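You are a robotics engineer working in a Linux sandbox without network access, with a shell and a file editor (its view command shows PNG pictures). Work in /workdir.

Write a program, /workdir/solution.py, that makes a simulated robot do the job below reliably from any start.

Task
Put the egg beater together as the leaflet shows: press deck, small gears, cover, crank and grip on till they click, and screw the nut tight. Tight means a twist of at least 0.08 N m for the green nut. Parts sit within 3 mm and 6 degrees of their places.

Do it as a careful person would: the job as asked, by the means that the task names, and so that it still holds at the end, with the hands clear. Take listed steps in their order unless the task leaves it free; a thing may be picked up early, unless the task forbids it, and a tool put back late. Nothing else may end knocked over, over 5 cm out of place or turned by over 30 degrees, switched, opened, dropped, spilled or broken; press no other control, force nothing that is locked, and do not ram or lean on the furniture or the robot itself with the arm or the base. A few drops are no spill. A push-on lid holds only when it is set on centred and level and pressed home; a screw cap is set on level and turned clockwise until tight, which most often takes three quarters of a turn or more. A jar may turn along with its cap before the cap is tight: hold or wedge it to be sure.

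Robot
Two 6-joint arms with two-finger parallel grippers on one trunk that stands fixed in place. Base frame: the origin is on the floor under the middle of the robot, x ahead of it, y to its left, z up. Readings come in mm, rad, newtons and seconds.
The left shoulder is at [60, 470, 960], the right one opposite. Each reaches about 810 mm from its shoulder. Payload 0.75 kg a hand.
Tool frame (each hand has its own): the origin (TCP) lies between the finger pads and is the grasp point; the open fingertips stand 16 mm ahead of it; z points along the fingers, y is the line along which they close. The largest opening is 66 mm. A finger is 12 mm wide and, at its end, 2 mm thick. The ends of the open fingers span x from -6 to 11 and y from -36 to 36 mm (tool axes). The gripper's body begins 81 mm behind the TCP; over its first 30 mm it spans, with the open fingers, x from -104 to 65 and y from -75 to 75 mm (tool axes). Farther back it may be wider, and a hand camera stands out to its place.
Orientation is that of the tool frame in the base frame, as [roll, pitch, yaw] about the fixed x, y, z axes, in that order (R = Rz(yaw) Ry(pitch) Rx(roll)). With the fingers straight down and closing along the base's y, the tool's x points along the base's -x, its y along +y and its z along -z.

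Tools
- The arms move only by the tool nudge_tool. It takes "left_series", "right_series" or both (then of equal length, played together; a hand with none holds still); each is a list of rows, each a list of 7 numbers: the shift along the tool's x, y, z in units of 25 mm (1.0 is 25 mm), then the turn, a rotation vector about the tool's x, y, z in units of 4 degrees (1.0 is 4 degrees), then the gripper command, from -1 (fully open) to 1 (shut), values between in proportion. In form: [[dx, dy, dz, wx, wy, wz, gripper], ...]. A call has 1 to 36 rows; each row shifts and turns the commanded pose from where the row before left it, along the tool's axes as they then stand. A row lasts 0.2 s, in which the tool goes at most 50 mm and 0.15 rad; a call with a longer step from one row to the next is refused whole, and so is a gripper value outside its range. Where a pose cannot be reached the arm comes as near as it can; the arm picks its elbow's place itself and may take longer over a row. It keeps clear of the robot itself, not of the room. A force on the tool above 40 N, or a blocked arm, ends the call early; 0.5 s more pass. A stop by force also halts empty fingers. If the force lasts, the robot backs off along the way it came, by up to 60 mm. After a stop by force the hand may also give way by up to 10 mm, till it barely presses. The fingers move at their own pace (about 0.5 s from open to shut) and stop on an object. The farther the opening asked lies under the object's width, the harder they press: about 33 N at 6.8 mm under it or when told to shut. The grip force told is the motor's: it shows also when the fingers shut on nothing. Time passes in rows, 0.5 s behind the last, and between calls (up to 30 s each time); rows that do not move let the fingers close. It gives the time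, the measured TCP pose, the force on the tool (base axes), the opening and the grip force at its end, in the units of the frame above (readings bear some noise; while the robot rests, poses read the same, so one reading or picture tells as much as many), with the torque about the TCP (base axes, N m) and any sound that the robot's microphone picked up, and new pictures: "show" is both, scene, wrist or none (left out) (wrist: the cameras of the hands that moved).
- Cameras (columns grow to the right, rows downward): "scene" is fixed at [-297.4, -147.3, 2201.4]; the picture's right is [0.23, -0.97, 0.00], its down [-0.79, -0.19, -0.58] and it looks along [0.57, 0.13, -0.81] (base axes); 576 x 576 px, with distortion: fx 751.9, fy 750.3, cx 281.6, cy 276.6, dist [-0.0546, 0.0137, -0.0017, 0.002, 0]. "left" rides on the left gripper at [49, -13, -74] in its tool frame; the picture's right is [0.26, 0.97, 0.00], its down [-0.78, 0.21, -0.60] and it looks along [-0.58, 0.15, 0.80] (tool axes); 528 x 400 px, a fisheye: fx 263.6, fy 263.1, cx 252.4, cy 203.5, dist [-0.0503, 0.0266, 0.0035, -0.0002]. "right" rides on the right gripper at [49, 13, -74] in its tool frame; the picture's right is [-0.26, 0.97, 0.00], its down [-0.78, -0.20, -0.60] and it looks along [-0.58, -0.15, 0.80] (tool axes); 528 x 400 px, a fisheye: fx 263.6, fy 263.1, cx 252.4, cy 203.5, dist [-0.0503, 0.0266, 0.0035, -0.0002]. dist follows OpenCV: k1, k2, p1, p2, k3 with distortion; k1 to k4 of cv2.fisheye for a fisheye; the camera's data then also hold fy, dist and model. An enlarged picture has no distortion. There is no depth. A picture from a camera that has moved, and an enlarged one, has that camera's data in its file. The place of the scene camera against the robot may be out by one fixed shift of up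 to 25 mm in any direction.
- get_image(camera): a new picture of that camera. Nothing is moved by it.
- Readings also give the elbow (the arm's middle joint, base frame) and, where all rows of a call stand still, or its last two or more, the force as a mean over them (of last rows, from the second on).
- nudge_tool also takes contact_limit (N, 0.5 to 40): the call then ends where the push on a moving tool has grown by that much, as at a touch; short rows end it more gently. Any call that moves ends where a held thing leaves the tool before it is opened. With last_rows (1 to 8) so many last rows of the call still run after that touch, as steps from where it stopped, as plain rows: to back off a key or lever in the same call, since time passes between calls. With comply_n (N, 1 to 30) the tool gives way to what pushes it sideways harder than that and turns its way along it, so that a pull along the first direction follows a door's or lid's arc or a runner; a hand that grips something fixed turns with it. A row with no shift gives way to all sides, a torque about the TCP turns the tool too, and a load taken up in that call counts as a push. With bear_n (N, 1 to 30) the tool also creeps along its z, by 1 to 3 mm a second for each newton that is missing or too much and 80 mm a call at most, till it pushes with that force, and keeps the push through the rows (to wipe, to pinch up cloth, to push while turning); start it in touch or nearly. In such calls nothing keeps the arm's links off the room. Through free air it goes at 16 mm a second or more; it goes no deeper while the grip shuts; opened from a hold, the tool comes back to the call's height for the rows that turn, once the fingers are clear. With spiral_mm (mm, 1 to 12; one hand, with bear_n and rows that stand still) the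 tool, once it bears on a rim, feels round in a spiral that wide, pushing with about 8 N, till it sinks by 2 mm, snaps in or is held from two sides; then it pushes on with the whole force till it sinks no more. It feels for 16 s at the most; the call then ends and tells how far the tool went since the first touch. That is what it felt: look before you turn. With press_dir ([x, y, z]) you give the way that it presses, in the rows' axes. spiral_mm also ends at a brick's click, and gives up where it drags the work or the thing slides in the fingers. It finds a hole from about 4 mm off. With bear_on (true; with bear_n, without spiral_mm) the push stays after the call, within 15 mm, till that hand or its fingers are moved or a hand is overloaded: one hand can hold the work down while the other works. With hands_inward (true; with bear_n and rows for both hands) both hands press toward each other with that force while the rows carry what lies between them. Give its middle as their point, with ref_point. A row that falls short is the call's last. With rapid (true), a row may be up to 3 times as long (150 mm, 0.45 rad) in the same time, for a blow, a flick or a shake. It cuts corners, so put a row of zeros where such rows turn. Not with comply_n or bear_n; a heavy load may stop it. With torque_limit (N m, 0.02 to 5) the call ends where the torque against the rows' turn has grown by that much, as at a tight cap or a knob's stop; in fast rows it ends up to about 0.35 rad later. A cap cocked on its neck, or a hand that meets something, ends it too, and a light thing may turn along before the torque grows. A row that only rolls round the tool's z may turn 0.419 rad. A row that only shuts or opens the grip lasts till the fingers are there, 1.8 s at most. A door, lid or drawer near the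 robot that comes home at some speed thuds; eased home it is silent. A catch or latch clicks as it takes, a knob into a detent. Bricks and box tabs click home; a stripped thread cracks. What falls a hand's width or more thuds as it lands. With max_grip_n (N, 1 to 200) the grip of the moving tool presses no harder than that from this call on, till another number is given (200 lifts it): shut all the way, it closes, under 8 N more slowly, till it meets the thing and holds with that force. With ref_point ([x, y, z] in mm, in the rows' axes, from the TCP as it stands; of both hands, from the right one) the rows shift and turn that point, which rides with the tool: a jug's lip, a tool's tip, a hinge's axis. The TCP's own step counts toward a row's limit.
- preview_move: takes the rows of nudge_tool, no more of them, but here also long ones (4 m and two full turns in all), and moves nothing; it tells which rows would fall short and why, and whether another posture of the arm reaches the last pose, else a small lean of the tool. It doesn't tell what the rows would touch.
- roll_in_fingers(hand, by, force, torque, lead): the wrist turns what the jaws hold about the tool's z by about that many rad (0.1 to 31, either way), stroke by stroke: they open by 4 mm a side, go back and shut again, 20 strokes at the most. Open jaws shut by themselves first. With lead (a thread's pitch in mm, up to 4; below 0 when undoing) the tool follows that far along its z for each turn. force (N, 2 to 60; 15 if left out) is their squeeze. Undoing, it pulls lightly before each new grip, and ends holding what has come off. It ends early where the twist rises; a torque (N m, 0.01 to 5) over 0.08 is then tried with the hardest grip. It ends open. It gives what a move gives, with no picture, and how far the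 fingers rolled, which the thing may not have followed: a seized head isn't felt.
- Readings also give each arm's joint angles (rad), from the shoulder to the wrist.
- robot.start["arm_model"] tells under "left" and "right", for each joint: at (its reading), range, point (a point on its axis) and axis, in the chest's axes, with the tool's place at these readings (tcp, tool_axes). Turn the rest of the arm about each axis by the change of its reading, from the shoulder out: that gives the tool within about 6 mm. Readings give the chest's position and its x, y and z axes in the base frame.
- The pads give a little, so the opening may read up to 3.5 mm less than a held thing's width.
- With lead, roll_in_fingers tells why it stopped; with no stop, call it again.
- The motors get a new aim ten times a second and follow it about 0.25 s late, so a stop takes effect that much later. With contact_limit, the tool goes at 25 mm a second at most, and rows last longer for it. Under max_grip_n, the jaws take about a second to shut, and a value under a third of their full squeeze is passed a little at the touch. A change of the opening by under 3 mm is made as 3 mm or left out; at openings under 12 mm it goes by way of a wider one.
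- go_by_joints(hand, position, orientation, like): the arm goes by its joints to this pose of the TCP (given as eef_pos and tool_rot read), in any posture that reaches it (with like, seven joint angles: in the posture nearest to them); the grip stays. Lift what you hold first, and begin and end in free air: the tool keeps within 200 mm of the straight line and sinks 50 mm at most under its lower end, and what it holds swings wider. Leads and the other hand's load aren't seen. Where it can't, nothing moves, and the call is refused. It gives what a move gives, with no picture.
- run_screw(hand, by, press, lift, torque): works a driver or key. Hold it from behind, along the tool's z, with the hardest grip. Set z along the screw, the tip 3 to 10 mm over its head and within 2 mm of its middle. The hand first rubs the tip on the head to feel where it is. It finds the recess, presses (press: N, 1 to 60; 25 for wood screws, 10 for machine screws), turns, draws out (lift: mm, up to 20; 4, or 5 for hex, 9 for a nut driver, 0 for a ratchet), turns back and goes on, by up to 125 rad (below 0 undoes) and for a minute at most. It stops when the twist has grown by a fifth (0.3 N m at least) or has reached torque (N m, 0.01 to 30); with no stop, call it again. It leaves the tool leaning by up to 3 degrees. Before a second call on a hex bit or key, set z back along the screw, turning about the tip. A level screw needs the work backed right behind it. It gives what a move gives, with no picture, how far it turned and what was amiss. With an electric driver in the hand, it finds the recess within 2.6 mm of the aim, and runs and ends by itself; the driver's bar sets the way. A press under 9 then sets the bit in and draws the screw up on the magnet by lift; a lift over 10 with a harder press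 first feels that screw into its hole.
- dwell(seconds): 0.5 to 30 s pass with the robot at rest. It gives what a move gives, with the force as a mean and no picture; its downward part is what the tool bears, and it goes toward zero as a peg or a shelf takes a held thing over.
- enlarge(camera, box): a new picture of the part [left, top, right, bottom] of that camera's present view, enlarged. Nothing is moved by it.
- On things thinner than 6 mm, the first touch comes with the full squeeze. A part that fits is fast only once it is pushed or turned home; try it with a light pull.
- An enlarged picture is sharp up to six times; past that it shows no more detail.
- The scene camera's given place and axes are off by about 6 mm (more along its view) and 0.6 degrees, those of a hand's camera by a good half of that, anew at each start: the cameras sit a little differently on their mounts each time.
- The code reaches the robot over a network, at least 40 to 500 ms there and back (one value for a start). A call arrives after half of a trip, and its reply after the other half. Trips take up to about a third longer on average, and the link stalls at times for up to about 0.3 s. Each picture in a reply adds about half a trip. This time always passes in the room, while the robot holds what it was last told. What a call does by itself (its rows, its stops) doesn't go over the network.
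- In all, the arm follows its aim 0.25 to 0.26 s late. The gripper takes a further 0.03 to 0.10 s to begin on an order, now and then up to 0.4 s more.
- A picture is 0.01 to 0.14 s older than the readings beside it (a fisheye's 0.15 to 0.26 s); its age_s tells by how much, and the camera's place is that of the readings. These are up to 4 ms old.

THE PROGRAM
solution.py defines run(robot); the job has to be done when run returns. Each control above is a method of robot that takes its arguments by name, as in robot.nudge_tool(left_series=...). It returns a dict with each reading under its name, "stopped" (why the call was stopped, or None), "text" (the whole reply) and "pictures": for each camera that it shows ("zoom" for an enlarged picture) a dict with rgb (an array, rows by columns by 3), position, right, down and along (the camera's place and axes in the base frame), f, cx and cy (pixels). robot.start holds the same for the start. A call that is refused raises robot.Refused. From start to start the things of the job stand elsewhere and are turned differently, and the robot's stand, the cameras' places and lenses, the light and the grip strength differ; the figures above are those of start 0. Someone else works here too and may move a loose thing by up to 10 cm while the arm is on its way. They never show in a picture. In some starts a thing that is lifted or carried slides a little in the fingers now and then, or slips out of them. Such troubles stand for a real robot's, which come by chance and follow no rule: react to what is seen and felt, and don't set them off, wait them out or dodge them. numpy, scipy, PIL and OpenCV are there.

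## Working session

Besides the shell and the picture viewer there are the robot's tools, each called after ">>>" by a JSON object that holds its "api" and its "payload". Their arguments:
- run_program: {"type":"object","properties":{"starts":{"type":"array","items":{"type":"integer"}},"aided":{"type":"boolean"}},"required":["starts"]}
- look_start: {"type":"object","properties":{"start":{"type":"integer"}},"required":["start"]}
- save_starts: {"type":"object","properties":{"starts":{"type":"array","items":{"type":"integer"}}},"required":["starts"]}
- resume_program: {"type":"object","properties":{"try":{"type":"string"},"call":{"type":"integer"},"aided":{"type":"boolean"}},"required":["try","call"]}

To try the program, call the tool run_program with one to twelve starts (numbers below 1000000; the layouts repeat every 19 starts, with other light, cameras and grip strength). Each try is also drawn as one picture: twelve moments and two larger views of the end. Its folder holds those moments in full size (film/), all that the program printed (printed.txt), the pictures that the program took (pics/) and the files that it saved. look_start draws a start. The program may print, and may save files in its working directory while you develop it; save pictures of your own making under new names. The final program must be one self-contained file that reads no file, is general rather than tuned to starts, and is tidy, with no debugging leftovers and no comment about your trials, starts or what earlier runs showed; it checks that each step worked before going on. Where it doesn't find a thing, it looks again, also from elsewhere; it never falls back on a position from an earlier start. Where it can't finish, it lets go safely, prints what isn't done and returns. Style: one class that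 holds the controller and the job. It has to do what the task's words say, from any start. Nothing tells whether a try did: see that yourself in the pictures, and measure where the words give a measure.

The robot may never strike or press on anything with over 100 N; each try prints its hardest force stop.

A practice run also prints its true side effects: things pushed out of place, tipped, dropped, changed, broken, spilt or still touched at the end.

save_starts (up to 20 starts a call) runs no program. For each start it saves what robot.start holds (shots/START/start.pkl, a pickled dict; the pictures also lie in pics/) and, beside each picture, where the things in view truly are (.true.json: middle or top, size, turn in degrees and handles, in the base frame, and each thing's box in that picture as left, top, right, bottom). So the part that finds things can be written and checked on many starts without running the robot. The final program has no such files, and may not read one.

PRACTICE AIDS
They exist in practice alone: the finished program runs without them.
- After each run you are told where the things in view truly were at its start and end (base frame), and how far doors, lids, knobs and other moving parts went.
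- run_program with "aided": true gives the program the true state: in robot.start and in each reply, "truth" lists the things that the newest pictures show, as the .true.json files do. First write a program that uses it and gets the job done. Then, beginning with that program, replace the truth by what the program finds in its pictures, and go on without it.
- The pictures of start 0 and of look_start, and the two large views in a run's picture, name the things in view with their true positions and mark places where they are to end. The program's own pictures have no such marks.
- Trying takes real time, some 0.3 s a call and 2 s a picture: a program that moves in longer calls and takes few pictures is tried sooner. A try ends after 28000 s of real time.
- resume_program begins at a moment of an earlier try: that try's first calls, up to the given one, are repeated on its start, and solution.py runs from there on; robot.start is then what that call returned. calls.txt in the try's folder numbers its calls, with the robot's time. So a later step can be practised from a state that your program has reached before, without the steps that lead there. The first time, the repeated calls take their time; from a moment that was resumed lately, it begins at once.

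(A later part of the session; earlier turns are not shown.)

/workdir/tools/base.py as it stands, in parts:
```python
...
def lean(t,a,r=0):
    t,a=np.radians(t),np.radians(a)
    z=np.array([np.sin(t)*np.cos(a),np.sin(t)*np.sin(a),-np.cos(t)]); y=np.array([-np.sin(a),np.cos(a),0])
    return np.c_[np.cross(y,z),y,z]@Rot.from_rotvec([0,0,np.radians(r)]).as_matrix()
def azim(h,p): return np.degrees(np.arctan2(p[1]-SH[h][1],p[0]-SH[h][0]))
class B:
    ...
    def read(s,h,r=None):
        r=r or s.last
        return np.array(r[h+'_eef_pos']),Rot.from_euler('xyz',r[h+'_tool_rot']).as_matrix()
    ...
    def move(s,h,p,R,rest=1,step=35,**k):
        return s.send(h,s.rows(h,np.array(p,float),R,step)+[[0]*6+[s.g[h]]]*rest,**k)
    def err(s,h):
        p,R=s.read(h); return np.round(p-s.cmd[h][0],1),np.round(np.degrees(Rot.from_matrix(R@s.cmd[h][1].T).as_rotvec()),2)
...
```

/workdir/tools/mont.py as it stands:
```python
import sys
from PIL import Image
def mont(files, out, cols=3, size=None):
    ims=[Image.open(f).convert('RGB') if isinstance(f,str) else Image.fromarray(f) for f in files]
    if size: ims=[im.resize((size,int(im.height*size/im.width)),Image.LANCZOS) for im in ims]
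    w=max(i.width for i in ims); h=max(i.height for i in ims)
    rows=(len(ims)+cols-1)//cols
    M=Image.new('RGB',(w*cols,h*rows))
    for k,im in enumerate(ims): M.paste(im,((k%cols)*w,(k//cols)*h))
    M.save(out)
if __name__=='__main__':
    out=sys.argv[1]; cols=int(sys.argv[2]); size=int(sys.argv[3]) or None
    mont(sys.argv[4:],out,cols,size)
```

```bash
cd /workdir; head -40 runs/003_start0/printed.txt; ls runs/003_start0/pics | head -20; python3 tools/mont.py v/a.png 4 0 $(ls runs/003_start0/pics/*_right.png | sed -n 2,9p) $(ls runs/003_start0/pics/*_left.png | sed -n 2,5p)
```

```text
/workdir/runs/003_start0 True
clock: 1.3
left_eef_pos: [304.2, 181.4, 1140.5]
left_tool_rot: [3.133, -0.007, 3.14]
left_wrist_force: [1.5, -0.3, 0.9]
left_mean force: [0.97, -0.87, 0.48]
left_wrist_torque: [0.02, -0.01, -0.01]
left_grip_width: 66.0
left_grasp_force: 0.0
left_joint angles: [0.867, 0.117, 0.0, 1.152, 0.002, 1.885, 0.866]
left_elbow: [120.9, 397.9, 1250.8]
right_eef_pos: [264.6, -644.4, 1137.0]
right_tool_rot: [3.124, -0.019, 3.14]
right_wrist_force: [0.2, 0.3, -1.2]
right_mean force: [-0.16, 0.14, -0.88]
right_wrist_torque: [-0.03, -0.05, 0.0]
right_grip_width: 66.0
right_grasp_force: 0.0
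right_joint angles: [-0.707, -0.253, 0.0, 1.583, 0.0, 1.836, -0.707]
right_elbow: [46.8, -458.9, 1265.1]
right joints allow a turn about the tool's z of: [3.665, -2.269]
chest position: [0.0, -0.1, 960.2]
chest axes: [[1.0, 0.0, 0.0], [0.0, 1.0, 0.0], [0.0, 0.0, 1.0]]
(array([0.1, 0.1, 0.1]), array([0., 0., 0.]))
(array([ 2.3, -1.9, -1.2]), array([-0.38,  0.  , -0.03]))
right [ 417.  -36. 1060.] 18 73 [-0.3 -2.  -8.6] [-1.5   0.13 -0.2 ] [-3.6, -4.9, -2.0] 3.6
right [ 471. -215. 1088.] 14 8 [  0.8   4.8 -20.2] [-1.86  1.61  0.44] [0.7, 1.2, -1.4] 6.0
right [ 386.  -90. 1071.] 4 47 [-0.8 -2.  -6. ] [-1.19 -0.2  -0.14] [-3.0, -3.2, -2.7] 8.3
right [ 365. -263. 1103.] 2 23 [  2.7   4.2 -10. ] [-1.35  0.31  0.76] [5.5, 3.5, 1.7] 10.5
right [ 493. -111. 1088.] 23 28 [-0.9 -2.6 -7.2] [-1.26  0.51 -0.23] [-4.8, -6.9, -4.3] 12.7
right [ 418. -312. 1094.] 8 38 [  3.7   2.1 -11.1] [-1.31  0.84  0.04] [6.1, 2.3, 1.6] 14.8
right [ 337. -176. 1082.] 9 25 [-2.  -2.  -4.9] [-1.17 -0.07  0.13] [-3.0, -3.9, -3.2] 16.8
right [ 431. -264. 1109.] 3 30 [-1.8  0.8 -3.1] [-0.75 -0.11  0.  ] [-4.5, -3.1, -4.7] 18.6
right [ 355.  -80. 1098.] 4 67 [-1.4 -0.9 -7.6] [-1.22  0.02 -0.45] [-5.5, -7.3, -4.5] 20.5
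right [ 363. -323. 1110.] 19 44 [ 3.1  1.9 -6.9] [-1.22  0.9   0.06] [4.0, 2.7, 2.2] 22.7
right [ 377. -348. 1095.] 18 32 [1.8 1.  0.7] [-0.48 -0.34  0.25] [1.1, 0.1, 2.9] 24.1
right [ 367. -139. 1106.] -4 70 [ 1.  -0.6 -5. ] [-1.08 -0.1  -0.15] [-6.1, -5.4, -4.4] 26.1
right [ 482. -211. 1091.] 10 8 [  1.3   2.  -13.9] [-1.5   1.11  0.49] [-0.9, -1.2, -2.6] 28.7
right [ 471.  -58. 1096.] 30 32 [ 0.3 -1.9 -7.7] [-1.34  0.43 -0.48] [-5.7, -5.6, -3.7] 31.2
right [ 471. -329. 1108.] -3 2 [  3.7   2.5 -12.5] [-1.25  1.22  0.27] [0.0, 0.2, -1.5] 33.4
000_left.json
000_left.png
000_right.json
000_right.png
000_scene.json
000_scene.png
005_right.json
005_right.png
007_right.json
007_right.png
010_right.json
010_right.png
012_right.json
012_right.png
015_right.json
015_right.png
017_right.json
017_right.png
020_right.json
020_right.png
```

View /workdir/v/a.png

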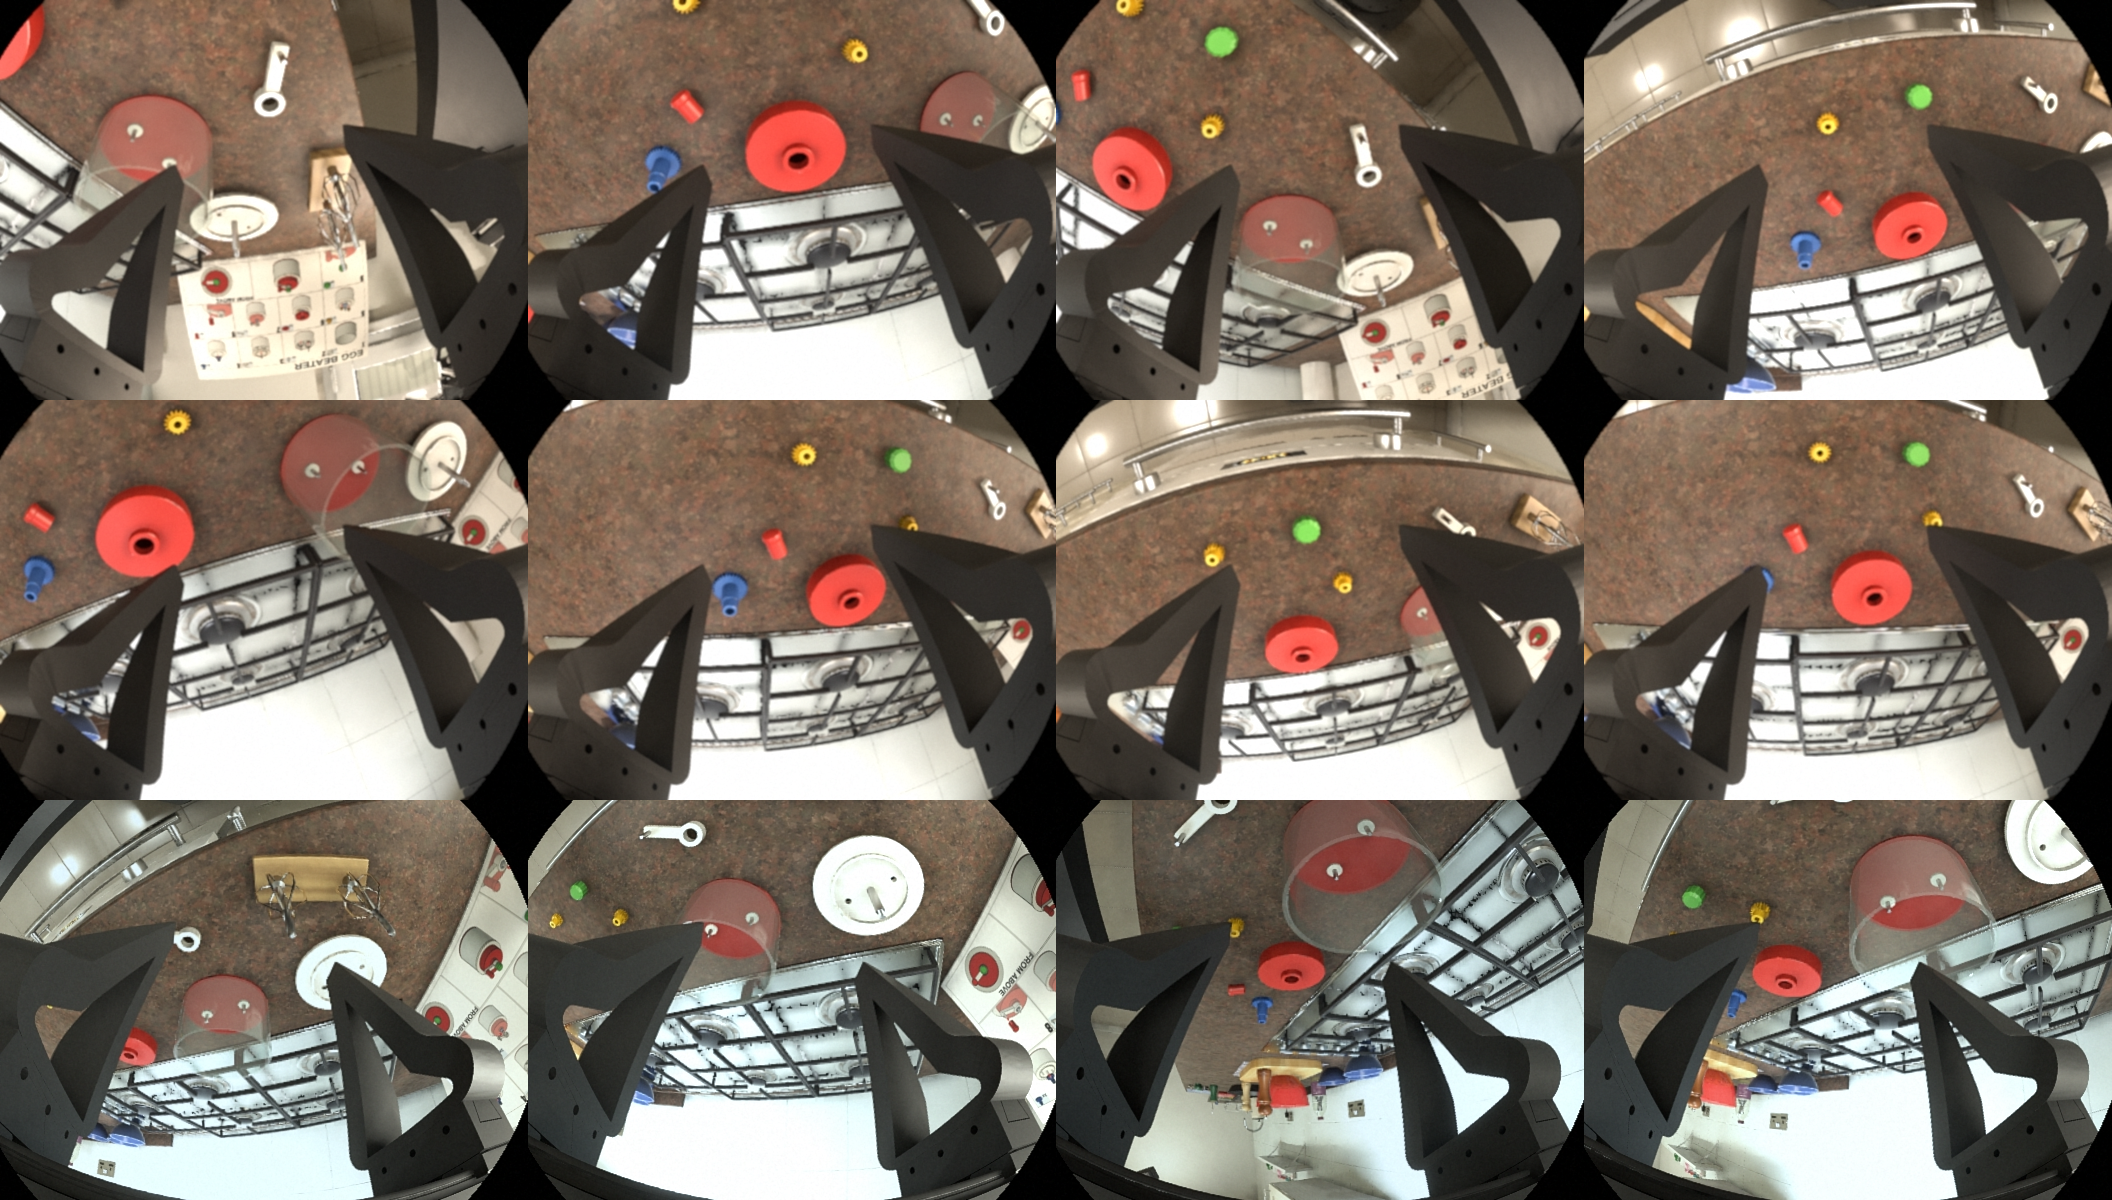

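View /workdir/runs/003_start0/film.png

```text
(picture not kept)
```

```bash
cd /workdir; cat > tools/geo.py <<'EOF'
import numpy as np, cv2
from scipy.spatial.transform import Rotation as Rot
class Cam:
    def __init__(s,p):
        s.p=p; s.rgb=p['rgb']; s.pos=np.array(p['position'],float)
        R=np.c_[p['right'],p['down'],p['along']]; u,_,vt=np.linalg.svd(R); s.R=u@vt
        s.fx=p['f']; s.fy=p.get('fy',p['f']); s.cx=p['cx']; s.cy=p['cy']; s.model=p.get('model'); s.k=p.get('dist')
    def projc(s,X):
        x,y,z=X[...,0],X[...,1],X[...,2]
        if s.model=='fisheye':
            r=np.hypot(x,y)+1e-12; t=np.arctan2(r,z); t2=t*t; k=s.k
            d=t*(1+t2*(k[0]+t2*(k[1]+t2*(k[2]+t2*k[3]))))/r; a,b=x*d,y*d
        else:
            z=np.maximum(z,1e-6); a,b=x/z,y/z
            if s.model:
                k=s.k; r2=a*a+b*b; d=1+r2*(k[0]+r2*(k[1]+r2*k[4]))
                a,b=a*d+2*k[2]*a*b+k[3]*(r2+2*a*a),b*d+k[2]*(r2+2*b*b)+2*k[3]*a*b
        return np.stack([s.fx*a+s.cx,s.fy*b+s.cy],-1)
    def proj(s,X): return s.projc((np.asarray(X,float)-s.pos)@s.R)
    def rayc(s,uv):
        uv=np.asarray(uv,float); a=(uv[...,0]-s.cx)/s.fx; b=(uv[...,1]-s.cy)/s.fy
        if s.model=='fisheye':
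            r=np.hypot(a,b)+1e-12; t=r.copy(); k=s.k
            for _ in range(12): t2=t*t; t=r/(1+t2*(k[0]+t2*(k[1]+t2*(k[2]+t2*k[3]))))
            return np.stack([a/r*np.sin(t),b/r*np.sin(t),np.cos(t)],-1)
        if s.model:
            k=s.k; a0,b0=a,b
            for _ in range(10):
                r2=a*a+b*b; d=1+r2*(k[0]+r2*(k[1]+r2*k[4]))
                a,b=(a0-2*k[2]*a*b-k[3]*(r2+2*a*a))/d,(b0-k[2]*(r2+2*b*b)-2*k[3]*a*b)/d
        v=np.stack([a,b,np.ones_like(a)],-1); return v/np.linalg.norm(v,axis=-1,keepdims=True)
    def ray(s,uv): return s.rayc(uv)@s.R.T
    def plane(s,uv,z=900):
        d=s.ray(uv); return s.pos+d*((z-s.pos[2])/d[...,2])[...,None]
def ortho(c,x0,x1,y0,y1,res=1.,z=900):
    X,Y=np.meshgrid(np.arange(x0,x1,res),np.arange(y0,y1,res),indexing='ij')
    P=np.stack([X,Y,np.full_like(X,z)],-1); uv=c.proj(P).astype(np.float32)
    return cv2.remap(c.rgb,uv[...,0],uv[...,1],cv2.INTER_CUBIC),P
EOF
cat > tools/ana1.py <<'EOF'
import sys,pickle; sys.path.insert(0,'tools')
from geo import *; from mont import mont
L=pickle.load(open(sys.argv[1]+'/log.pkl','rb'))
E=[e for e in L['log'] if e['tag'] in('left','right')]
cams=[Cam(e['r']['pictures'][e['tag']]) for e in E]
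sift=cv2.SIFT_create(contrastThreshold=0.02)
F=[];ims=[]
for c in cams:
    im,P=ortho(c,340.,640.,-500.,400.,0.8); g=cv2.cvtColor(im,cv2.COLOR_RGB2GRAY).astype(np.float32)
    lg=np.log(g+10); hp=cv2.GaussianBlur(lg,(0,0),1)-cv2.GaussianBlur(lg,(0,0),6)
    g8=np.clip(128+hp*700,0,255).astype(np.uint8)
    m=(np.linalg.norm(P-c.pos,axis=-1)<1.7*(c.pos[2]-900))&(g>20)
    kp,de=sift.detectAndCompute(g8,m.astype(np.uint8))
    xy=np.array([k.pt for k in kp]); W=np.c_[340+xy[:,1]*.8,-500+xy[:,0]*.8,np.full(len(xy),900)]
    F.append((W,de,c.rayc(c.proj(W)))); ims.append(g8)
mont([ims[i] for i in (0,1,2,20)],'v/a.png',1)
M=[]
bf=cv2.BFMatcher()
for i in range(len(F)):
    row=[]
    for j in range(i):
        mm=bf.knnMatch(F[i][1],F[j][1],k=2); g=np.array([(a.queryIdx,a.trainIdx) for a,b in mm if a.distance<.8*b.distance and np.linalg.norm(F[i][0][a.queryIdx]-F[j][0][a.trainIdx])<70])
        n=0
        if len(g)>12:
            H,inl=cv2.findHomography(F[i][0][g[:,0],:2],F[j][0][g[:,1],:2],cv2.RANSAC,1.2); inl=inl.ravel()>0; n=inl.sum()
            if n>=15: M.append((i,j,F[i][2][g[inl,0]],F[j][2][g[inl,1]]))
        row.append(int(n))
    print(i,len(F[i][0]),row)
pickle.dump(M,open(sys.argv[1]+'/M.pkl','wb'))
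EOF
time python3 tools/ana1.py runs/003_start0
```

```text
0 1802 []
1 2987 [134]
2 2951 [270, 364]
3 3607 [42, 266, 323]
4 2070 [242, 315, 249, 116]
5 3470 [8, 485, 230, 528, 151]
6 2914 [92, 174, 371, 537, 104, 346]
7 3879 [34, 595, 342, 681, 175, 942, 446]
8 2938 [225, 300, 865, 418, 203, 301, 499, 411]
9 2671 [0, 390, 98, 398, 78, 603, 256, 606, 160]
10 2604 [0, 398, 93, 383, 85, 573, 229, 576, 138, 828]
11 3043 [150, 350, 634, 439, 221, 345, 418, 479, 732, 185, 169]
12 2980 [139, 689, 275, 278, 378, 500, 186, 569, 250, 320, 324, 287]
13 1395 [309, 58, 61, 0, 196, 0, 27, 10, 51, 0, 0, 33, 95]
14 3702 [12, 543, 209, 364, 161, 722, 194, 728, 236, 554, 566, 296, 491, 0]
15 3918 [0, 493, 275, 510, 169, 805, 342, 855, 313, 513, 498, 365, 491, 0, 810]
16 4430 [97, 14, 39, 0, 15, 0, 14, 0, 58, 0, 0, 17, 11, 57, 0, 0]
17 4383 [164, 56, 237, 38, 18, 10, 59, 32, 139, 0, 0, 106, 16, 43, 0, 32, 341]
18 2373 [133, 51, 116, 15, 49, 12, 25, 29, 84, 0, 0, 58, 31, 24, 11, 29, 11, 222]
19 3069 [217, 96, 230, 47, 93, 20, 75, 40, 143, 0, 0, 118, 64, 55, 10, 25, 86, 405, 244]
20 5066 [41, 0, 9, 0, 7, 0, 0, 0, 29, 0, 0, 7, 0, 28, 0, 0, 555, 506, 8, 57]
21 3772 [249, 99, 287, 99, 78, 54, 144, 81, 267, 26, 23, 199, 50, 84, 32, 59, 340, 471, 164, 363, 249]
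22 3862 [124, 11, 78, 28, 0, 8, 14, 17, 67, 0, 0, 46, 0, 45, 0, 13, 261, 692, 130, 231, 441, 426]
23 5085 [156, 40, 212, 53, 8, 17, 61, 50, 181, 0, 0, 114, 0, 56, 0, 23, 484, 882, 186, 361, 560, 597, 644]
24 5198 [104, 18, 143, 36, 0, 14, 54, 29, 121, 0, 0, 89, 0, 16, 0, 15, 605, 542, 127, 267, 620, 505, 398, 747]
25 3542 [155, 64, 166, 42, 46, 18, 64, 38, 117, 0, 0, 78, 44, 32, 0, 26, 82, 500, 229, 553, 140, 275, 323, 484, 203]
26 4312 [186, 77, 210, 33, 44, 29, 65, 40, 166, 0, 0, 121, 37, 78, 11, 26, 490, 589, 122, 231, 420, 681, 430, 675, 555, 258]
27 3746 [135, 45, 106, 17, 26, 0, 25, 15, 81, 0, 0, 63, 22, 52, 0, 11, 309, 676, 91, 195, 504, 405, 641, 607, 398, 292, 470]
28 4229 [19, 0, 15, 0, 0, 0, 0, 0, 9, 0, 0, 0, 0, 39, 0, 0, 533, 334, 9, 18, 594, 147, 233, 364, 449, 69, 286, 280]
29 3753 [157, 23, 169, 33, 12, 0, 36, 13, 137, 0, 0, 93, 14, 61, 0, 12, 456, 613, 113, 232, 400, 587, 508, 718, 516, 295, 690, 492, 210]
30 4641 [213, 102, 235, 34, 85, 20, 51, 44, 149, 0, 0, 105, 66, 73, 16, 19, 399, 746, 239, 510, 476, 498, 426, 858, 551, 502, 619, 495, 349, 522]
31 2625 [101, 80, 134, 27, 96, 22, 58, 43, 83, 0, 0, 63, 72, 35, 14, 22, 16, 181, 138, 310, 19, 125, 57, 113, 80, 301, 103, 80, 0, 34, 281]
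real	2m13.027s
user	3m38.210s
sys	0m1.531s
```

View /workdir/v/a.png

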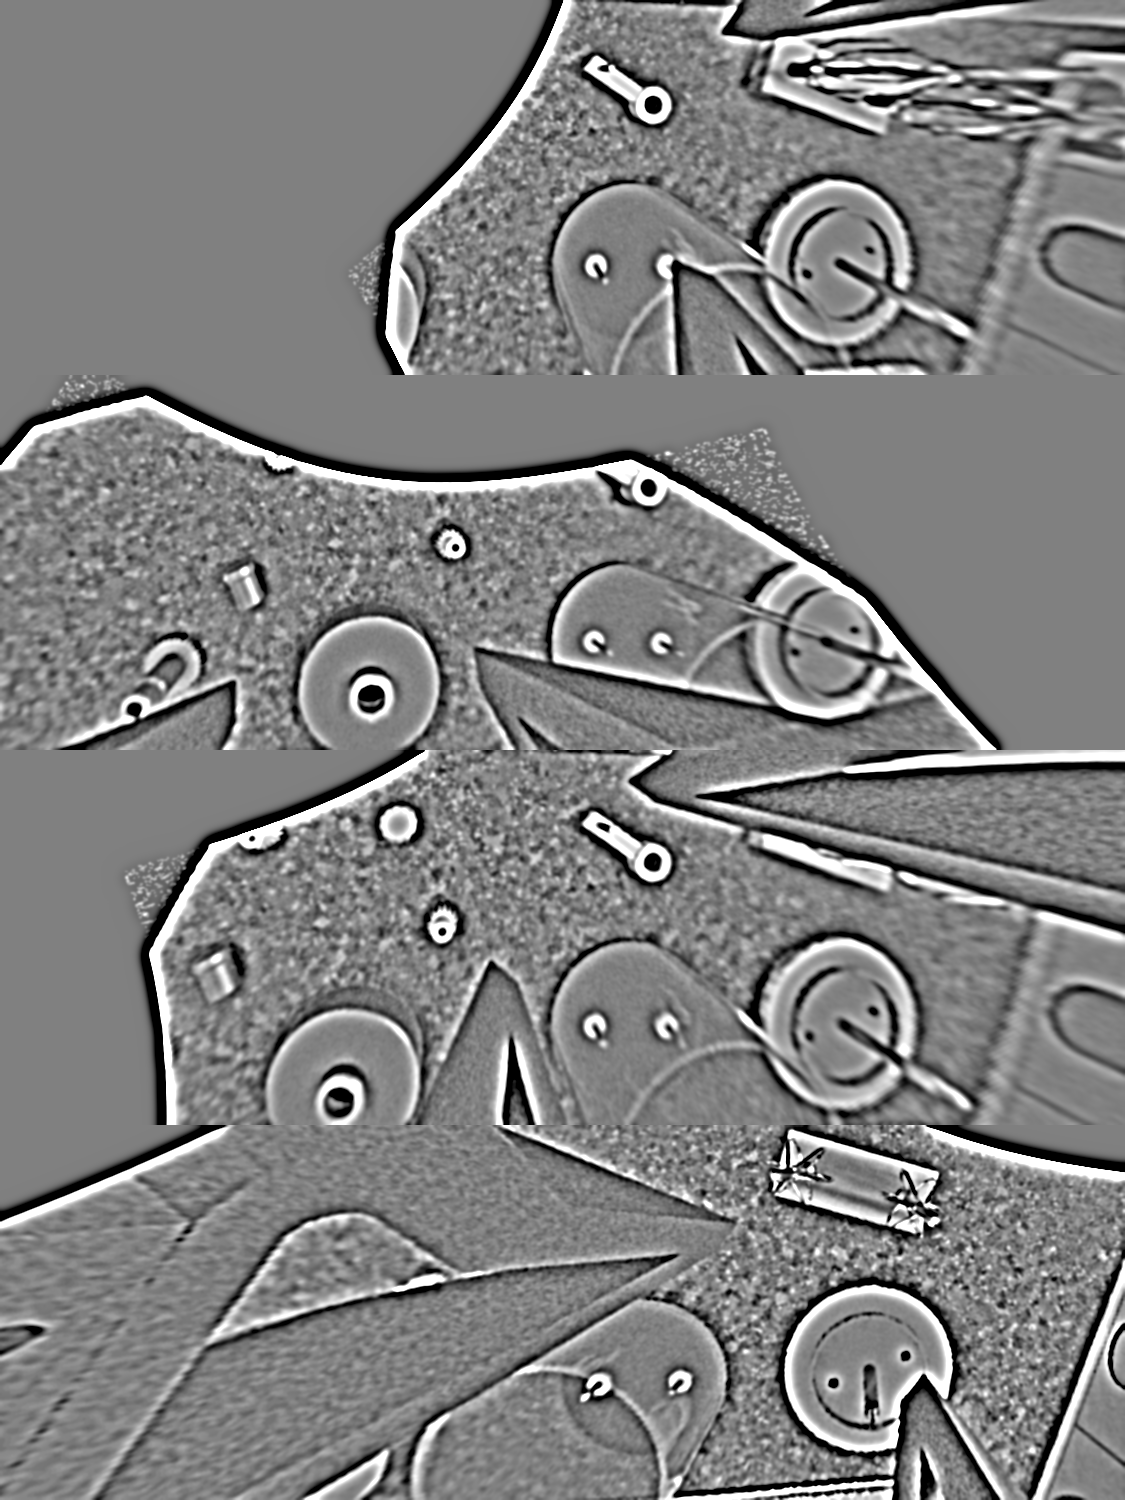

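```bash
cd /workdir; cat > tools/ana2.py <<'EOF'
import sys,pickle; sys.path.insert(0,'tools')
from geo import *
np.set_printoptions(precision=2,suppress=True,linewidth=200)
L=pickle.load(open(sys.argv[1]+'/log.pkl','rb')); M=pickle.load(open(sys.argv[1]+'/M.pkl','rb'))
E=[e for e in L['log'] if e['tag'] in('left','right')]
cams=[Cam(e['r']['pictures'][e['tag']]) for e in E]; n=len(cams)
P0=np.array([c.pos for c in cams]); R0=np.array([c.R for c in cams])
I=np.concatenate([np.full(len(m[2]),m[0]) for m in M]); J=np.concatenate([np.full(len(m[2]),m[1]) for m in M])
A=np.concatenate([m[2] for m in M]); B=np.concatenate([m[3] for m in M])
P=P0.copy(); R=R0.copy()
def hit(i,a):
    d=np.einsum('nij,nj->ni',R[i],a); s=(900-P[i,2])/d[:,2]; X=P[i]+d*s[:,None]
    Pr=np.zeros((len(s),2,3)); Pr[:,0,0]=Pr[:,1,1]=1; Pr[:,:,2]=-d[:,:2]/d[:,2:]
    v=d*s[:,None]; Jr=np.cross(v[:,None,:],Pr)
    return X[:,:2],np.concatenate([Pr,Jr],2),s
import scipy.sparse as sp
for it in range(15):
    Xa,Ja,sa=hit(I,A); Xb,Jb,sb=hit(J,B); r=Xa-Xb; e=np.linalg.norm(r,axis=1)
    w=1/(1+(e/max(.5,20/2**it))**2)**.5/0.4
    rows=np.repeat(np.arange(2*len(r)),6)
    Jm=sp.csr_matrix(((Ja*w[:,None,None]).ravel(),(rows,(6*np.repeat(I,2)[:,None]+np.arange(6)).ravel())),shape=(2*len(r),6*n))-sp.csr_matrix(((Jb*w[:,None,None]).ravel(),(rows,(6*np.repeat(J,2)[:,None]+np.arange(6)).ravel())),shape=(2*len(r),6*n))
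    H=(Jm.T@Jm).toarray(); g=Jm.T@(r*w[:,None]).ravel()
    # gauge: keep mean height, mean xy, mean yaw
    for k,wt in ((0,1e4),(1,1e4),(2,1e6),(5,1e8)):
        v=np.zeros(6*n); v[k::6]=1; H+=wt*np.outer(v,v)
    dx=-np.linalg.solve(H+1e-6*np.eye(6*n),g).reshape(n,6); P+=dx[:,:3]; R=Rot.from_rotvec(dx[:,3:]).as_matrix()@R
print('median resid',np.median(e),len(e))
# align with truth by blobs
T={ (t['name'],tuple(t['centre'])):t for e in E for t in e['r']['truth']}
src=[];dst=[]
for (name,c),t in T.items():
    if name not in('green nut','small gear','crank grip','gear deck'): continue
    if name=='gear deck': continue
    pts=[]
    for k,cam in enumerate(cams):
        cam.pos,cam.R=P[k],R[k]; uv=cam.proj(c)
        if not(30<uv[0]<500 and 15<uv[1]<170) or np.linalg.norm(cam.pos-c)>400: continue
        im=cam.rgb.astype(float); r_,g_,b_=im.transpose(2,0,1)
        m={'green nut':(g_>1.3*r_)&(g_>1.3*b_),'small gear':(r_>2.2*b_)&(g_>1.8*b_)&(g_>50),'crank grip':(r_>2*g_)&(r_>100)}[name]
        nn,lab,st,ce=cv2.connectedComponentsWithStats(m.astype(np.uint8))
        ok=[i for i in range(1,nn) if 60<st[i,4]<1500 and np.linalg.norm(ce[i]-uv)<25]
        if ok: pts.append(cam.plane(ce[ok[0]],c[2]))
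    if pts: pts=np.array(pts); print(name,c,len(pts),np.median(pts,0),pts.std(0)); src.append(np.median(pts,0)[:2]); dst.append(c[:2])
src=np.array(src)@[1,1j]; dst=np.array(dst)@[1,1j]
a,b=np.polyfit(src,dst,1); print('scale',abs(a),'yaw',np.degrees(np.angle(a)),np.abs(a*src+b-dst))
z=a*(P[:,0]+1j*P[:,1])+b; P=np.c_[z.real,z.imag,900+(P[:,2]-900)*abs(a)]; R=Rot.from_rotvec([0,0,np.angle(a)]).as_matrix()@R
out=[]
for k,e in enumerate(E):
    h=e['tag']; tp=np.array(e['state'][h+'_eef_pos']); tR=Rot.from_euler('xyz',e['state'][h+'_tool_rot']).as_matrix()
    dR=R[k]@R0[k].T; tcp=P[k]+dR@(tp-P0[k])
    print(h[0],np.array(e['state'][h+'_joint angles'])[[0,1,3,4,5,6]],'dTCP',tcp-tp,'tool:',(tcp-tp)@tR,'dR w',np.degrees(Rot.from_matrix(dR).as_rotvec()),'tool',np.degrees(Rot.from_matrix(dR).as_rotvec())@tR)
    out.append(dict(h=h,q=e['state'][h+'_joint angles'],tp=tp,tR=tR,P0=P0[k],R0=R0[k],P=P[k],R=R[k],cmd=e['cmd'][h]))
pickle.dump(out,open(sys.argv[1]+'/true.pkl','wb'))
EOF
time python3 tools/ana2.py runs/003_start0
```

```text
median resid 0.3480060469028858 94451
small gear (403.0, -264.0, 909.0) 10 [ 399.97 -256.73  909.  ] [0.87 1.72 0.  ]
small gear (468.0, -128.0, 909.0) 18 [ 464.68 -122.12  909.  ] [2.1  3.02 0.  ]
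crank grip (499.0, -287.0, 910.0) 9 [ 495.69 -278.39  910.  ] [0.21 0.4  0.  ]
green nut (393.0, -164.0, 908.0) 16 [ 390.68 -157.4   908.  ] [0.24 1.21 0.  ]
scale 1.0121311134264177 yaw -0.09439029405129838 [0.71 0.3  0.58 0.23]
r [ 0.84  0.58  0.77  0.11  1.52 -0.49] dTCP [1.13 3.01 7.74] tool: [-5.26 -0.59 -6.5 ] dR w [4.44 1.33 1.66] tool [-2.68 -4.04 -0.83]
r [ 0.61  0.33  1.11 -0.12  1.52  0.48] dTCP [-0.73 -0.46  1.85] tool: [ 0.37 -0.41 -1.96] dR w [4.23 0.99 1.79] tool [-4.6   0.44 -0.85]
r [ 0.87  0.5   0.84 -0.02  1.75 -0.04] dTCP [0.16 2.49 3.64] tool: [-2.26  1.33 -3.55] dR w [4.35 2.05 2.09] tool [-4.41 -2.19 -1.79]
r [ 0.61  0.04  1.41 -0.02  1.68  0.61] dTCP [-2.22  1.42  1.35] tool: [ 2.19  1.4  -1.42] dR w [4.68 1.08 1.7 ] tool [-4.71  1.07 -1.6 ]
r [ 0.72  0.5   0.83 -0.1   1.44  0.63] dTCP [-0.78 -2.92  3.55] tool: [-0.36 -2.31 -4.04] dR w [3.74 1.09 1.97] tool [-4.25  0.93 -0.37]
r [0.41 0.05 1.44 0.02 1.55 0.11] dTCP [0.85 1.55 2.49] tool: [-1.51  1.3  -2.31] dR w [ 4.65 -0.13  1.43] tool [-4.54 -1.44 -1.01]
r [ 0.85  0.06  1.45 -0.08  1.51  0.72] dTCP [-3.35  0.98  2.32] tool: [ 2.82  1.47 -2.73] dR w [4.07 2.   1.49] tool [-4.46  1.48 -0.81]
r [ 0.52  0.21  1.15 -0.01  1.74  0.22] dTCP [0.24 0.96 2.  ] tool: [-0.6   0.84 -1.97] dR w [4.64 0.5  2.06] tool [-4.68 -0.87 -1.84]
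r [0.92 0.49 0.76 0.   1.84 0.02] dTCP [-0.4   2.45  4.24] tool: [-1.86  1.84 -4.16] dR w [4.23 2.27 2.38] tool [-4.5  -1.91 -2.19]
r [ 0.39 -0.25  1.73  0.11  1.37 -0.41] dTCP [2.34 4.07 6.21] tool: [-6.24  1.13 -4.53] dR w [ 4.34 -0.54  1.23] tool [-2.9  -3.48 -0.31]
r [ 0.34 -0.25  1.75  0.06  1.34 -0.43] dTCP [2.11 3.58 5.17] tool: [-5.35  0.84 -3.83] dR w [ 4.28 -0.69  1.25] tool [-2.85 -3.49 -0.18]
r [ 0.84  0.45  0.8  -0.05  1.97 -0.42] dTCP [-0.13  4.29  2.01] tool: [-3.82  1.5  -2.38] dR w [4.53 2.21 2.51] tool [-3.31 -3.59 -2.8 ]
r [ 0.59  0.43  0.92 -0.09  1.66  0.79] dTCP [-1.77 -2.29  1.43] tool: [ 0.99 -2.56 -1.69] dR w [4.28 0.9  2.1 ] tool [-4.25  1.87 -1.4 ]
r [ 0.83  0.51  0.83 -0.15  1.33  0.02] dTCP [ 0.75 -1.21  5.11] tool: [-1.97 -2.06 -4.47] dR w [3.51 1.24 1.88] tool [-3.75 -1.82  0.1 ]
r [0.33 0.37 0.94 0.   1.91 0.13] dTCP [ 1.3  -0.63  0.51] tool: [-1.11 -0.88 -0.59] dR w [ 4.89 -0.25  2.23] tool [-4.55 -1.24 -2.58]
r [0.41 0.37 1.05 0.05 1.88 0.35] dTCP [ 0.25 -0.32  0.63] tool: [-0.12 -0.34 -0.65] dR w [5.26 0.17 1.68] tool [-4.91 -0.24 -2.51]
l [ 0.87  0.15  1.25 -0.03  1.58  0.27] dTCP [ 7.74 -1.37  5.35] tool: [-7.94  3.14 -4.18] dR w [ 3.5  -3.07 -2.48] tool [-4.16 -0.53  3.19]
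l [0.68 0.43 0.79 0.04 1.64 0.12] dTCP [ 5.03 -1.93  3.49] tool: [-6.04  0.84 -1.99] dR w [ 3.91 -2.56 -1.72] tool [-4.02  0.11  2.93]
l [ 0.7   0.56  0.74  0.22  1.37 -0.67] dTCP [ 1.31 -3.19  0.15] tool: [-3.   0.6  1.6] dR w [ 3.74 -3.25 -1.91] tool [-2.38  2.7   3.91]
l [ 0.85  0.54  0.8   0.04  1.36 -0.05] dTCP [ 2.9  -3.13  2.7 ] tool: [-5.01  0.29 -0.57] dR w [ 3.63 -3.49 -2.06] tool [-3.58  0.74  4.03]
l [ 0.67  0.46  0.78  0.01  1.93 -0.01] dTCP [ 6.45 -3.07  4.45] tool: [-6.82  1.62 -4.65] dR w [ 3.56 -2.05 -1.84] tool [-4.11  0.65  1.72]
l [ 0.96  0.5   0.74  0.03  1.75 -0.24] dTCP [ 5.3 -2.9  3.3] tool: [-5.07  3.94 -2.51] dR w [ 2.89 -3.22 -1.75] tool [-3.72  1.53  2.37]
l [ 0.65  0.45  0.8  -0.06  1.66 -0.13] dTCP [ 3.91 -2.9   5.11] tool: [-5.84  1.04 -3.81] dR w [ 4.03 -2.17 -1.83] tool [-3.86  1.04  2.88]
l [0.77 0.48 0.8  0.   1.67 0.3 ] dTCP [ 5.3  -1.88  5.47] tool: [-6.51  0.38 -4.36] dR w [ 3.6  -2.87 -1.99] tool [-4.05 -0.82  2.85]
l [ 0.72  0.35  1.02 -0.01  1.73  0.54] dTCP [ 6.94 -1.01  5.02] tool: [-7.2   0.16 -4.74] dR w [ 3.75 -2.39 -2.4 ] tool [-4.02 -1.66  2.58]
l [ 0.79  0.48  0.81 -0.14  1.45  0.14] dTCP [ 3.13 -3.29  6.03] tool: [-6.53 -0.33 -3.77] dR w [ 4.03 -2.95 -1.83] tool [-3.84 -0.18  3.67]
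l [ 0.92  0.48  0.8  -0.02  1.82 -0.11] dTCP [ 5.92 -3.72  4.29] tool: [-6.39  3.22 -4.01] dR w [ 3.05 -2.92 -1.99] tool [-4.01  1.04  2.15]
l [ 0.71  0.48  0.75  0.01  1.87 -0.55] dTCP [ 5.03 -3.86  4.17] tool: [-5.37  3.7  -3.88] dR w [ 3.43 -2.2  -1.79] tool [-3.04  2.6   1.96]
l [ 0.68  0.04  1.35  0.03  1.61 -0.04] dTCP [ 7.59 -0.7   4.88] tool: [-6.73  4.43 -4.12] dR w [ 3.84 -2.47 -2.5 ] tool [-4.14  0.76  3.06]
l [0.83 0.14 1.36 0.01 1.22 0.17] dTCP [ 5.13 -1.83  4.15] tool: [-6.43  1.43 -1.86] dR w [ 3.83 -3.44 -2.79] tool [-3.59 -0.09  4.63]
l [ 0.81  0.48  0.8  -0.1   1.59  0.55] dTCP [ 4.64 -1.96  5.63] tool: [-6.35 -1.   -3.96] dR w [ 3.81 -2.93 -1.9 ] tool [-3.71 -1.73  3.16]
l [ 0.8   0.48  0.81 -0.06  1.28 -0.  ] dTCP [ 2.03 -3.46  3.89] tool: [-5.41 -0.78 -1.17] dR w [ 4.1  -3.33 -1.66] tool [-3.46  0.43  4.29]
real	0m4.825s
user	0m4.306s
sys	0m0.408s
```

```bash
cd /workdir; cat >> tools/geo.py <<'EOF'
class Kin:
    def __init__(s,m):
        k=[0,1,3,4,5,6]; s.q0=np.array(m['at'])[k]; s.pt=np.array(m['point'])[k]+[0,0,960]; a=np.array(m['axis'])[k]; s.ax=a/np.linalg.norm(a,axis=1)[:,None]
        s.tcp=np.array(m['tcp'])+[0,0,960]; u,_,vt=np.linalg.svd(np.array(m['tool_axes']).T); s.R=u@vt; s.range=np.array(m['range'])[k]
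    def fk(s,q):
        R=np.eye(3); t=np.zeros(3); pts=[];axs=[]
        for i in range(6):
            pts.append(R@s.pt[i]+t); axs.append(R@s.ax[i])
            Ri=cv2.Rodrigues(s.ax[i]*(q[i]-s.q0[i]))[0]; t=t+R@(s.pt[i]-Ri@s.pt[i]); R=R@Ri
        return R@s.tcp+t,R@s.R,np.array(pts),np.array(axs)
    def jac(s,q):
        p,R,pts,axs=s.fk(q); return p,R,np.r_[np.cross(axs,p-pts).T,axs.T]
    def ik(s,p,R,q):
        q=np.array(q,float)
        for _ in range(30):
            p1,R1,J=s.jac(q); e=np.r_[p-p1,Rot.from_matrix(R@R1.T).as_rotvec()]
            d=np.linalg.solve(J,e); q+=d*min(1,.3/np.abs(d).max())
            if np.abs(d).max()<1e-7: break
        return q
EOF
cat > tools/ana3.py <<'EOF'
import sys,pickle; sys.path.insert(0,'tools')
from geo import *
from scipy.optimize import least_squares
np.set_printoptions(precision=2,suppress=True,linewidth=200)
L=pickle.load(open(sys.argv[1]+'/log.pkl','rb')); O=pickle.load(open(sys.argv[1]+'/true.pkl','rb'))
for h in ('right','left'):
    K=Kin(L['start']['arm_model'][h]); D=[o for o in O if o['h']==h]
    for o in D:
        o['q']=np.array(o['q'])[[0,1,3,4,5,6]]
        p,R,pts,axs=K.fk(o['q']); dR=o['R']@o['R0'].T; tcp=o['P']+dR@(o['tp']-o['P0'])
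        qt=K.ik(tcp,dR@o['tR'],o['q']); qc=K.ik(*o['cmd'],o['q'])
        print('fk-read',p-o['tp'],'true-read dq',np.degrees(qt-o['q']),'read-cmd',np.degrees(o['q']-qc))
    def res(x,mode):
        r=[]
        for o in D:
            q=o['q']; p,R,pts,axs=K.fk(q)
            arm=np.cross(p-pts,[0,0,-1]); tau=(arm*axs).sum(1)/300
            dq=x[:6].copy()
            if mode>=1: dq[[1,2,4]]+=x[12:15]*tau[[1,2,4]]
            p1,R1,_,_=K.fk(q+dq); dR=R1@R.T
            Rt=dR@o['tR']; pt=o['tp']+p1-p
            if mode>=2: pt=pt+x[15:18]
            P=pt+Rt@(o['tR'].T@(o['P0']-o['tp'])+x[6:9]); Rc=Rt@Rot.from_rotvec(x[9:12]).as_matrix()@o['tR'].T@o['R0']
            r.append(np.r_[P-o['P'],Rot.from_matrix(Rc@o['R'].T).as_rotvec()*200])
        return np.r_[np.ravel(r),x[6:9]/5,x[9:12]*50,x[12:15]*10,x[15:18]/20]
    for mode in (0,1,2):
        s=least_squares(res,np.zeros(18),args=(mode,)); r=s.fun[:6*len(D)].reshape(-1,6)
        print(h,mode,'dq',np.degrees(s.x[:6]),'cam',s.x[6:9],np.degrees(s.x[9:12]),'sag',np.degrees(s.x[12:15]),'base',s.x[15:18],'rms',r[:,:3].std(0),np.degrees(r[:,3:].std(0)/200))
EOF
time python3 tools/ana3.py runs/003_start0
```

```text
fk-read [ 0.03 -0.07  0.13] true-read dq [-1.56 -1.04  1.17  4.83 -2.09 -2.58] read-cmd [ 0.26  0.19  1.04 -1.06 -0.07  0.16]
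fk-read [ 0.37  0.15 -0.32] true-read dq [-1.91 -1.55  1.9   4.68 -2.12 -2.95] read-cmd [ 0.66  2.03  0.65 -0.64 -0.3   0.1 ]
fk-read [ 0.32 -0.43  0.31] true-read dq [-1.61 -1.19  1.49  4.67 -2.2  -2.77] read-cmd [ 0.22 -0.22  1.46 -0.92 -0.43  0.24]
fk-read [-0.04 -0.34 -0.06] true-read dq [-2.07 -1.37  1.5   4.64 -1.88 -3.25] read-cmd [ 0.79  1.37  0.25 -0.99 -0.51 -0.11]
fk-read [ 0.35 -0.02 -0.31] true-read dq [-1.8  -2.31  3.34  4.67 -2.82 -2.88] read-cmd [ 0.04  0.11  1.01 -0.58  0.12  0.24]
fk-read [0.18 0.07 0.19] true-read dq [-2.15 -0.89  0.96  4.59 -1.63 -3.35] read-cmd [ 0.5   1.45  0.21 -0.85 -0.52  0.38]
fk-read [0.12 0.12 0.13] true-read dq [-1.88 -1.44  1.42  4.69 -1.72 -3.01] read-cmd [ 0.47 -0.08  0.98 -0.9  -0.11  0.24]
fk-read [-0.41  0.19  0.18] true-read dq [-2.09 -1.09  1.33  4.58 -1.95 -3.17] read-cmd [ 0.6  -0.25  0.92 -0.72 -0.38  0.36]
fk-read [ 0.39 -0.43  0.29] true-read dq [-1.63 -1.12  1.29  4.8  -1.94 -2.77] read-cmd [ 0.34 -0.32  1.98 -0.85 -0.74  0.68]
fk-read [-0.29 -0.55 -0.4 ] true-read dq [-2.16 -0.45 -0.01  4.84 -1.31 -3.26] read-cmd [ 0.57  1.38 -0.25 -0.94  0.28  0.43]
fk-read [ 0.18  0.12 -0.73] true-read dq [-2.32 -0.63  0.15  4.95 -1.26 -3.52] read-cmd [ 0.4   0.39 -0.37 -0.6  -0.09  0.1 ]
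fk-read [ 0.13 -0.08 -0.09] true-read dq [-1.58 -0.71  0.65  4.86 -1.72 -2.52] read-cmd [ 0.21  0.26  0.66 -0.92 -0.23  0.04]
fk-read [ 0.22  0.03 -0.11] true-read dq [-1.95 -2.1   3.06  4.62 -2.52 -2.95] read-cmd [ 0.33  1.27  0.59 -0.57 -0.25 -0.32]
fk-read [ 0.46 -0.14  0.58] true-read dq [-1.69 -1.65  2.14  4.77 -2.39 -2.58] read-cmd [ 0.1   0.46  0.33 -0.88  0.46  0.4 ]
fk-read [ 0.25  0.3  -0.52] true-read dq [-2.1  -1.24  1.78  4.48 -2.12 -3.2 ] read-cmd [ 0.54  1.66  0.06 -0.82 -0.19 -0.06]
fk-read [ 0.25 -0.65 -0.3 ] true-read dq [-1.96 -1.37  2.02  4.44 -2.23 -3.33] read-cmd [ 0.1   1.39  0.35 -0.7  -0.2  -0.16]
right 0 dq [-1.25 -0.98  0.86  4.57 -1.3  -2.37] cam [-0.81 -5.01  0.88] [-0.04 -0.35  0.02] sag [0. 0. 0.] base [0. 0. 0.] rms [1.21 0.8  1.16] [0.11 0.11 0.09]
right 1 dq [-1.28 -1.17  2.34  4.59 -1.41 -2.38] cam [-0.66 -4.9   0.89] [-0.02 -0.36  0.01] sag [ 0.13 -1.41  1.44] base [0. 0. 0.] rms [1.25 0.81 0.81] [0.13 0.11 0.09]
right 2 dq [-1.39  0.2  -0.29  4.68 -1.28 -2.61] cam [-2.33 -4.02 -0.76] [ 0.06 -0.11  0.14] sag [-0.22  0.01 -0.16] base [-4.96 -3.24 -1.46] rms [0.16 0.19 0.63] [0.07 0.05 0.08]
fk-read [ 0.28 -0.14  0.4 ] true-read dq [ 1.36  1.88 -3.41 -4.4   2.2  -1.96] read-cmd [-0.44 -1.03  1.1   0.36  0.02 -0.2 ]
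fk-read [ 0.16  0.   -0.33] true-read dq [ 1.51  2.85 -5.64 -4.41  3.32 -1.92] read-cmd [ 0.05 -0.94  1.73  0.06 -0.75  0.05]
fk-read [ 0.45  0.21 -0.06] true-read dq [ 1.6   1.93 -4.04 -4.4   2.43 -1.31] read-cmd [-0.15 -0.1   0.07 -0.19  0.45  0.13]
fk-read [ 0.29  0.39 -0.01] true-read dq [ 1.47  2.35 -4.73 -4.31  2.88 -1.86] read-cmd [-0.23  1.77  0.33  0.15 -0.18 -0.45]
fk-read [-0.17 -0.01 -0.09] true-read dq [ 1.52  3.8  -7.26 -4.47  4.08 -1.97] read-cmd [-0.32  2.13 -0.5   0.49  0.06 -0.4 ]
fk-read [-0.41 -0.58 -0.  ] true-read dq [ 1.25  3.12 -6.08 -4.29  3.51 -2.  ] read-cmd [-0.31 -0.79  0.68  0.15  0.22 -0.21]
fk-read [-0.09  0.33 -0.17] true-read dq [ 1.67  2.93 -5.8  -4.41  3.45 -2.13] read-cmd [-0.12  1.53 -0.13  0.56  0.46 -0.34]
fk-read [ 0.01 -0.14  0.69] true-read dq [ 1.43  2.79 -5.64 -4.48  3.36 -2.09] read-cmd [-0.01 -0.74  0.22 -0.02 -0.27 -0.31]
fk-read [-0.4  -0.52 -0.45] true-read dq [ 1.3   2.32 -4.56 -4.43  2.85 -2.16] read-cmd [-0.03  1.38  0.2   0.34 -0.39 -0.44]
fk-read [-0.28 -0.17  0.65] true-read dq [ 1.53  2.46 -4.85 -4.42  2.95 -2.24] read-cmd [-0.05 -0.91  1.11  0.16  0.2  -0.02]
fk-read [ 0.3  -0.25  0.  ] true-read dq [ 1.41  3.23 -6.2  -4.41  3.6  -2.21] read-cmd [-0.1   1.14 -0.1  -0.1   0.27  0.1 ]
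fk-read [0.06 0.15 0.43] true-read dq [ 1.6   3.72 -7.1  -4.27  4.02 -1.78] read-cmd [0.07 0.83 0.03 0.04 0.22 0.07]
fk-read [ 0.36  0.13 -0.13] true-read dq [ 1.62  1.87 -3.36 -4.39  2.12 -1.79] read-cmd [-0.29  1.1  -0.19  0.32  0.29 -0.73]
fk-read [-0.41 -0.34  0.15] true-read dq [ 1.36  1.37 -2.67 -4.44  1.81 -1.96] read-cmd [-0.27 -0.86  0.37  0.51  0.24 -0.64]
fk-read [0.36 0.44 0.63] true-read dq [ 1.49  2.57 -5.02 -4.5   3.01 -2.42] read-cmd [-0.06 -0.41 -0.1   0.56  0.5  -0.24]
fk-read [-0.25  0.02  0.51] true-read dq [ 1.48  2.16 -4.24 -4.29  2.61 -2.11] read-cmd [ 0.05  0.4   0.27  0.23  0.14 -0.09]
left 0 dq [ 1.48  1.22 -1.4  -4.29  0.69 -1.79] cam [-3.47  0.76 -6.32] [-0.08  0.01  0.03] sag [0. 0. 0.] base [0. 0. 0.] rms [0.63 0.51 0.74] [0.06 0.08 0.03]
left 1 dq [ 1.48  1.48 -2.52 -4.3   0.83 -1.78] cam [-3.7   0.74 -6.4 ] [-0.07  0.03  0.03] sag [-0.19  1.12 -1.46] base [0. 0. 0.] rms [0.66 0.5  0.44] [0.06 0.08 0.03]
left 2 dq [ 1.42  0.38 -0.71 -4.29  0.82 -1.85] cam [-2.29  0.35 -5.7 ] [-0.07 -0.19  0.01] sag [ 0.    0.27 -0.51] base [ 3.32 -3.73 -0.93] rms [0.28 0.18 0.34] [0.04 0.05 0.04]
real	0m6.275s
user	0m6.248s
sys	0m0.136s
```

```bash
cd /workdir
cat > solution.py <<'EOF'
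import sys; sys.path.insert(0,'/workdir/tools')
from base import *; from geo import *
np.set_printoptions(precision=2,suppress=True,linewidth=200)
def run(robot):
    b=B(robot); h='right'; K=Kin(robot.start['arm_model'][h])
    p=np.array([480,-100,1080.]); R=lean(45,azim(h,p))
    r=b.last=robot.go_by_joints(hand=h,position=p.tolist(),orientation=Rot.from_matrix(R).as_euler('xyz').tolist()); print(r['text'])
    b.cmd[h]=(p,R); print(b.err(h))
    jq=lambda: K.ik(*b.read(h),np.array(b.last[h+'_joint angles'])[[0,1,3,4,5,6]])
    qc=K.ik(p,R,jq()); q0=qc.copy(); log=[]
    def go(q,rest=0):
        p,R,_,_=K.fk(q); b.move(h,p,R,rest=rest); log.append((b.last['clock'],q.copy(),jq(),b.last[h+'_wrist_force'],b.last[h+'_wrist_torque']))
    for i in range(3): go(q0)
    seq=np.r_[np.arange(0,2.5,.2),np.arange(2.4,-2.5,-.2),np.arange(-2.4,1.1,.2)]
    for js in ([0,1,3],[2,5],[4]):
        for s in seq:
            q=q0.copy(); q[js]+=np.radians(s)*(1 if js[0]!=4 else .6); go(q)
        for i in range(3): go(q)
        b.last=robot.dwell(seconds=10); go(q)
        q0=q
    pickle.dump(log,open('log.pkl','wb'))
EOF
```

```text
(no output)
```

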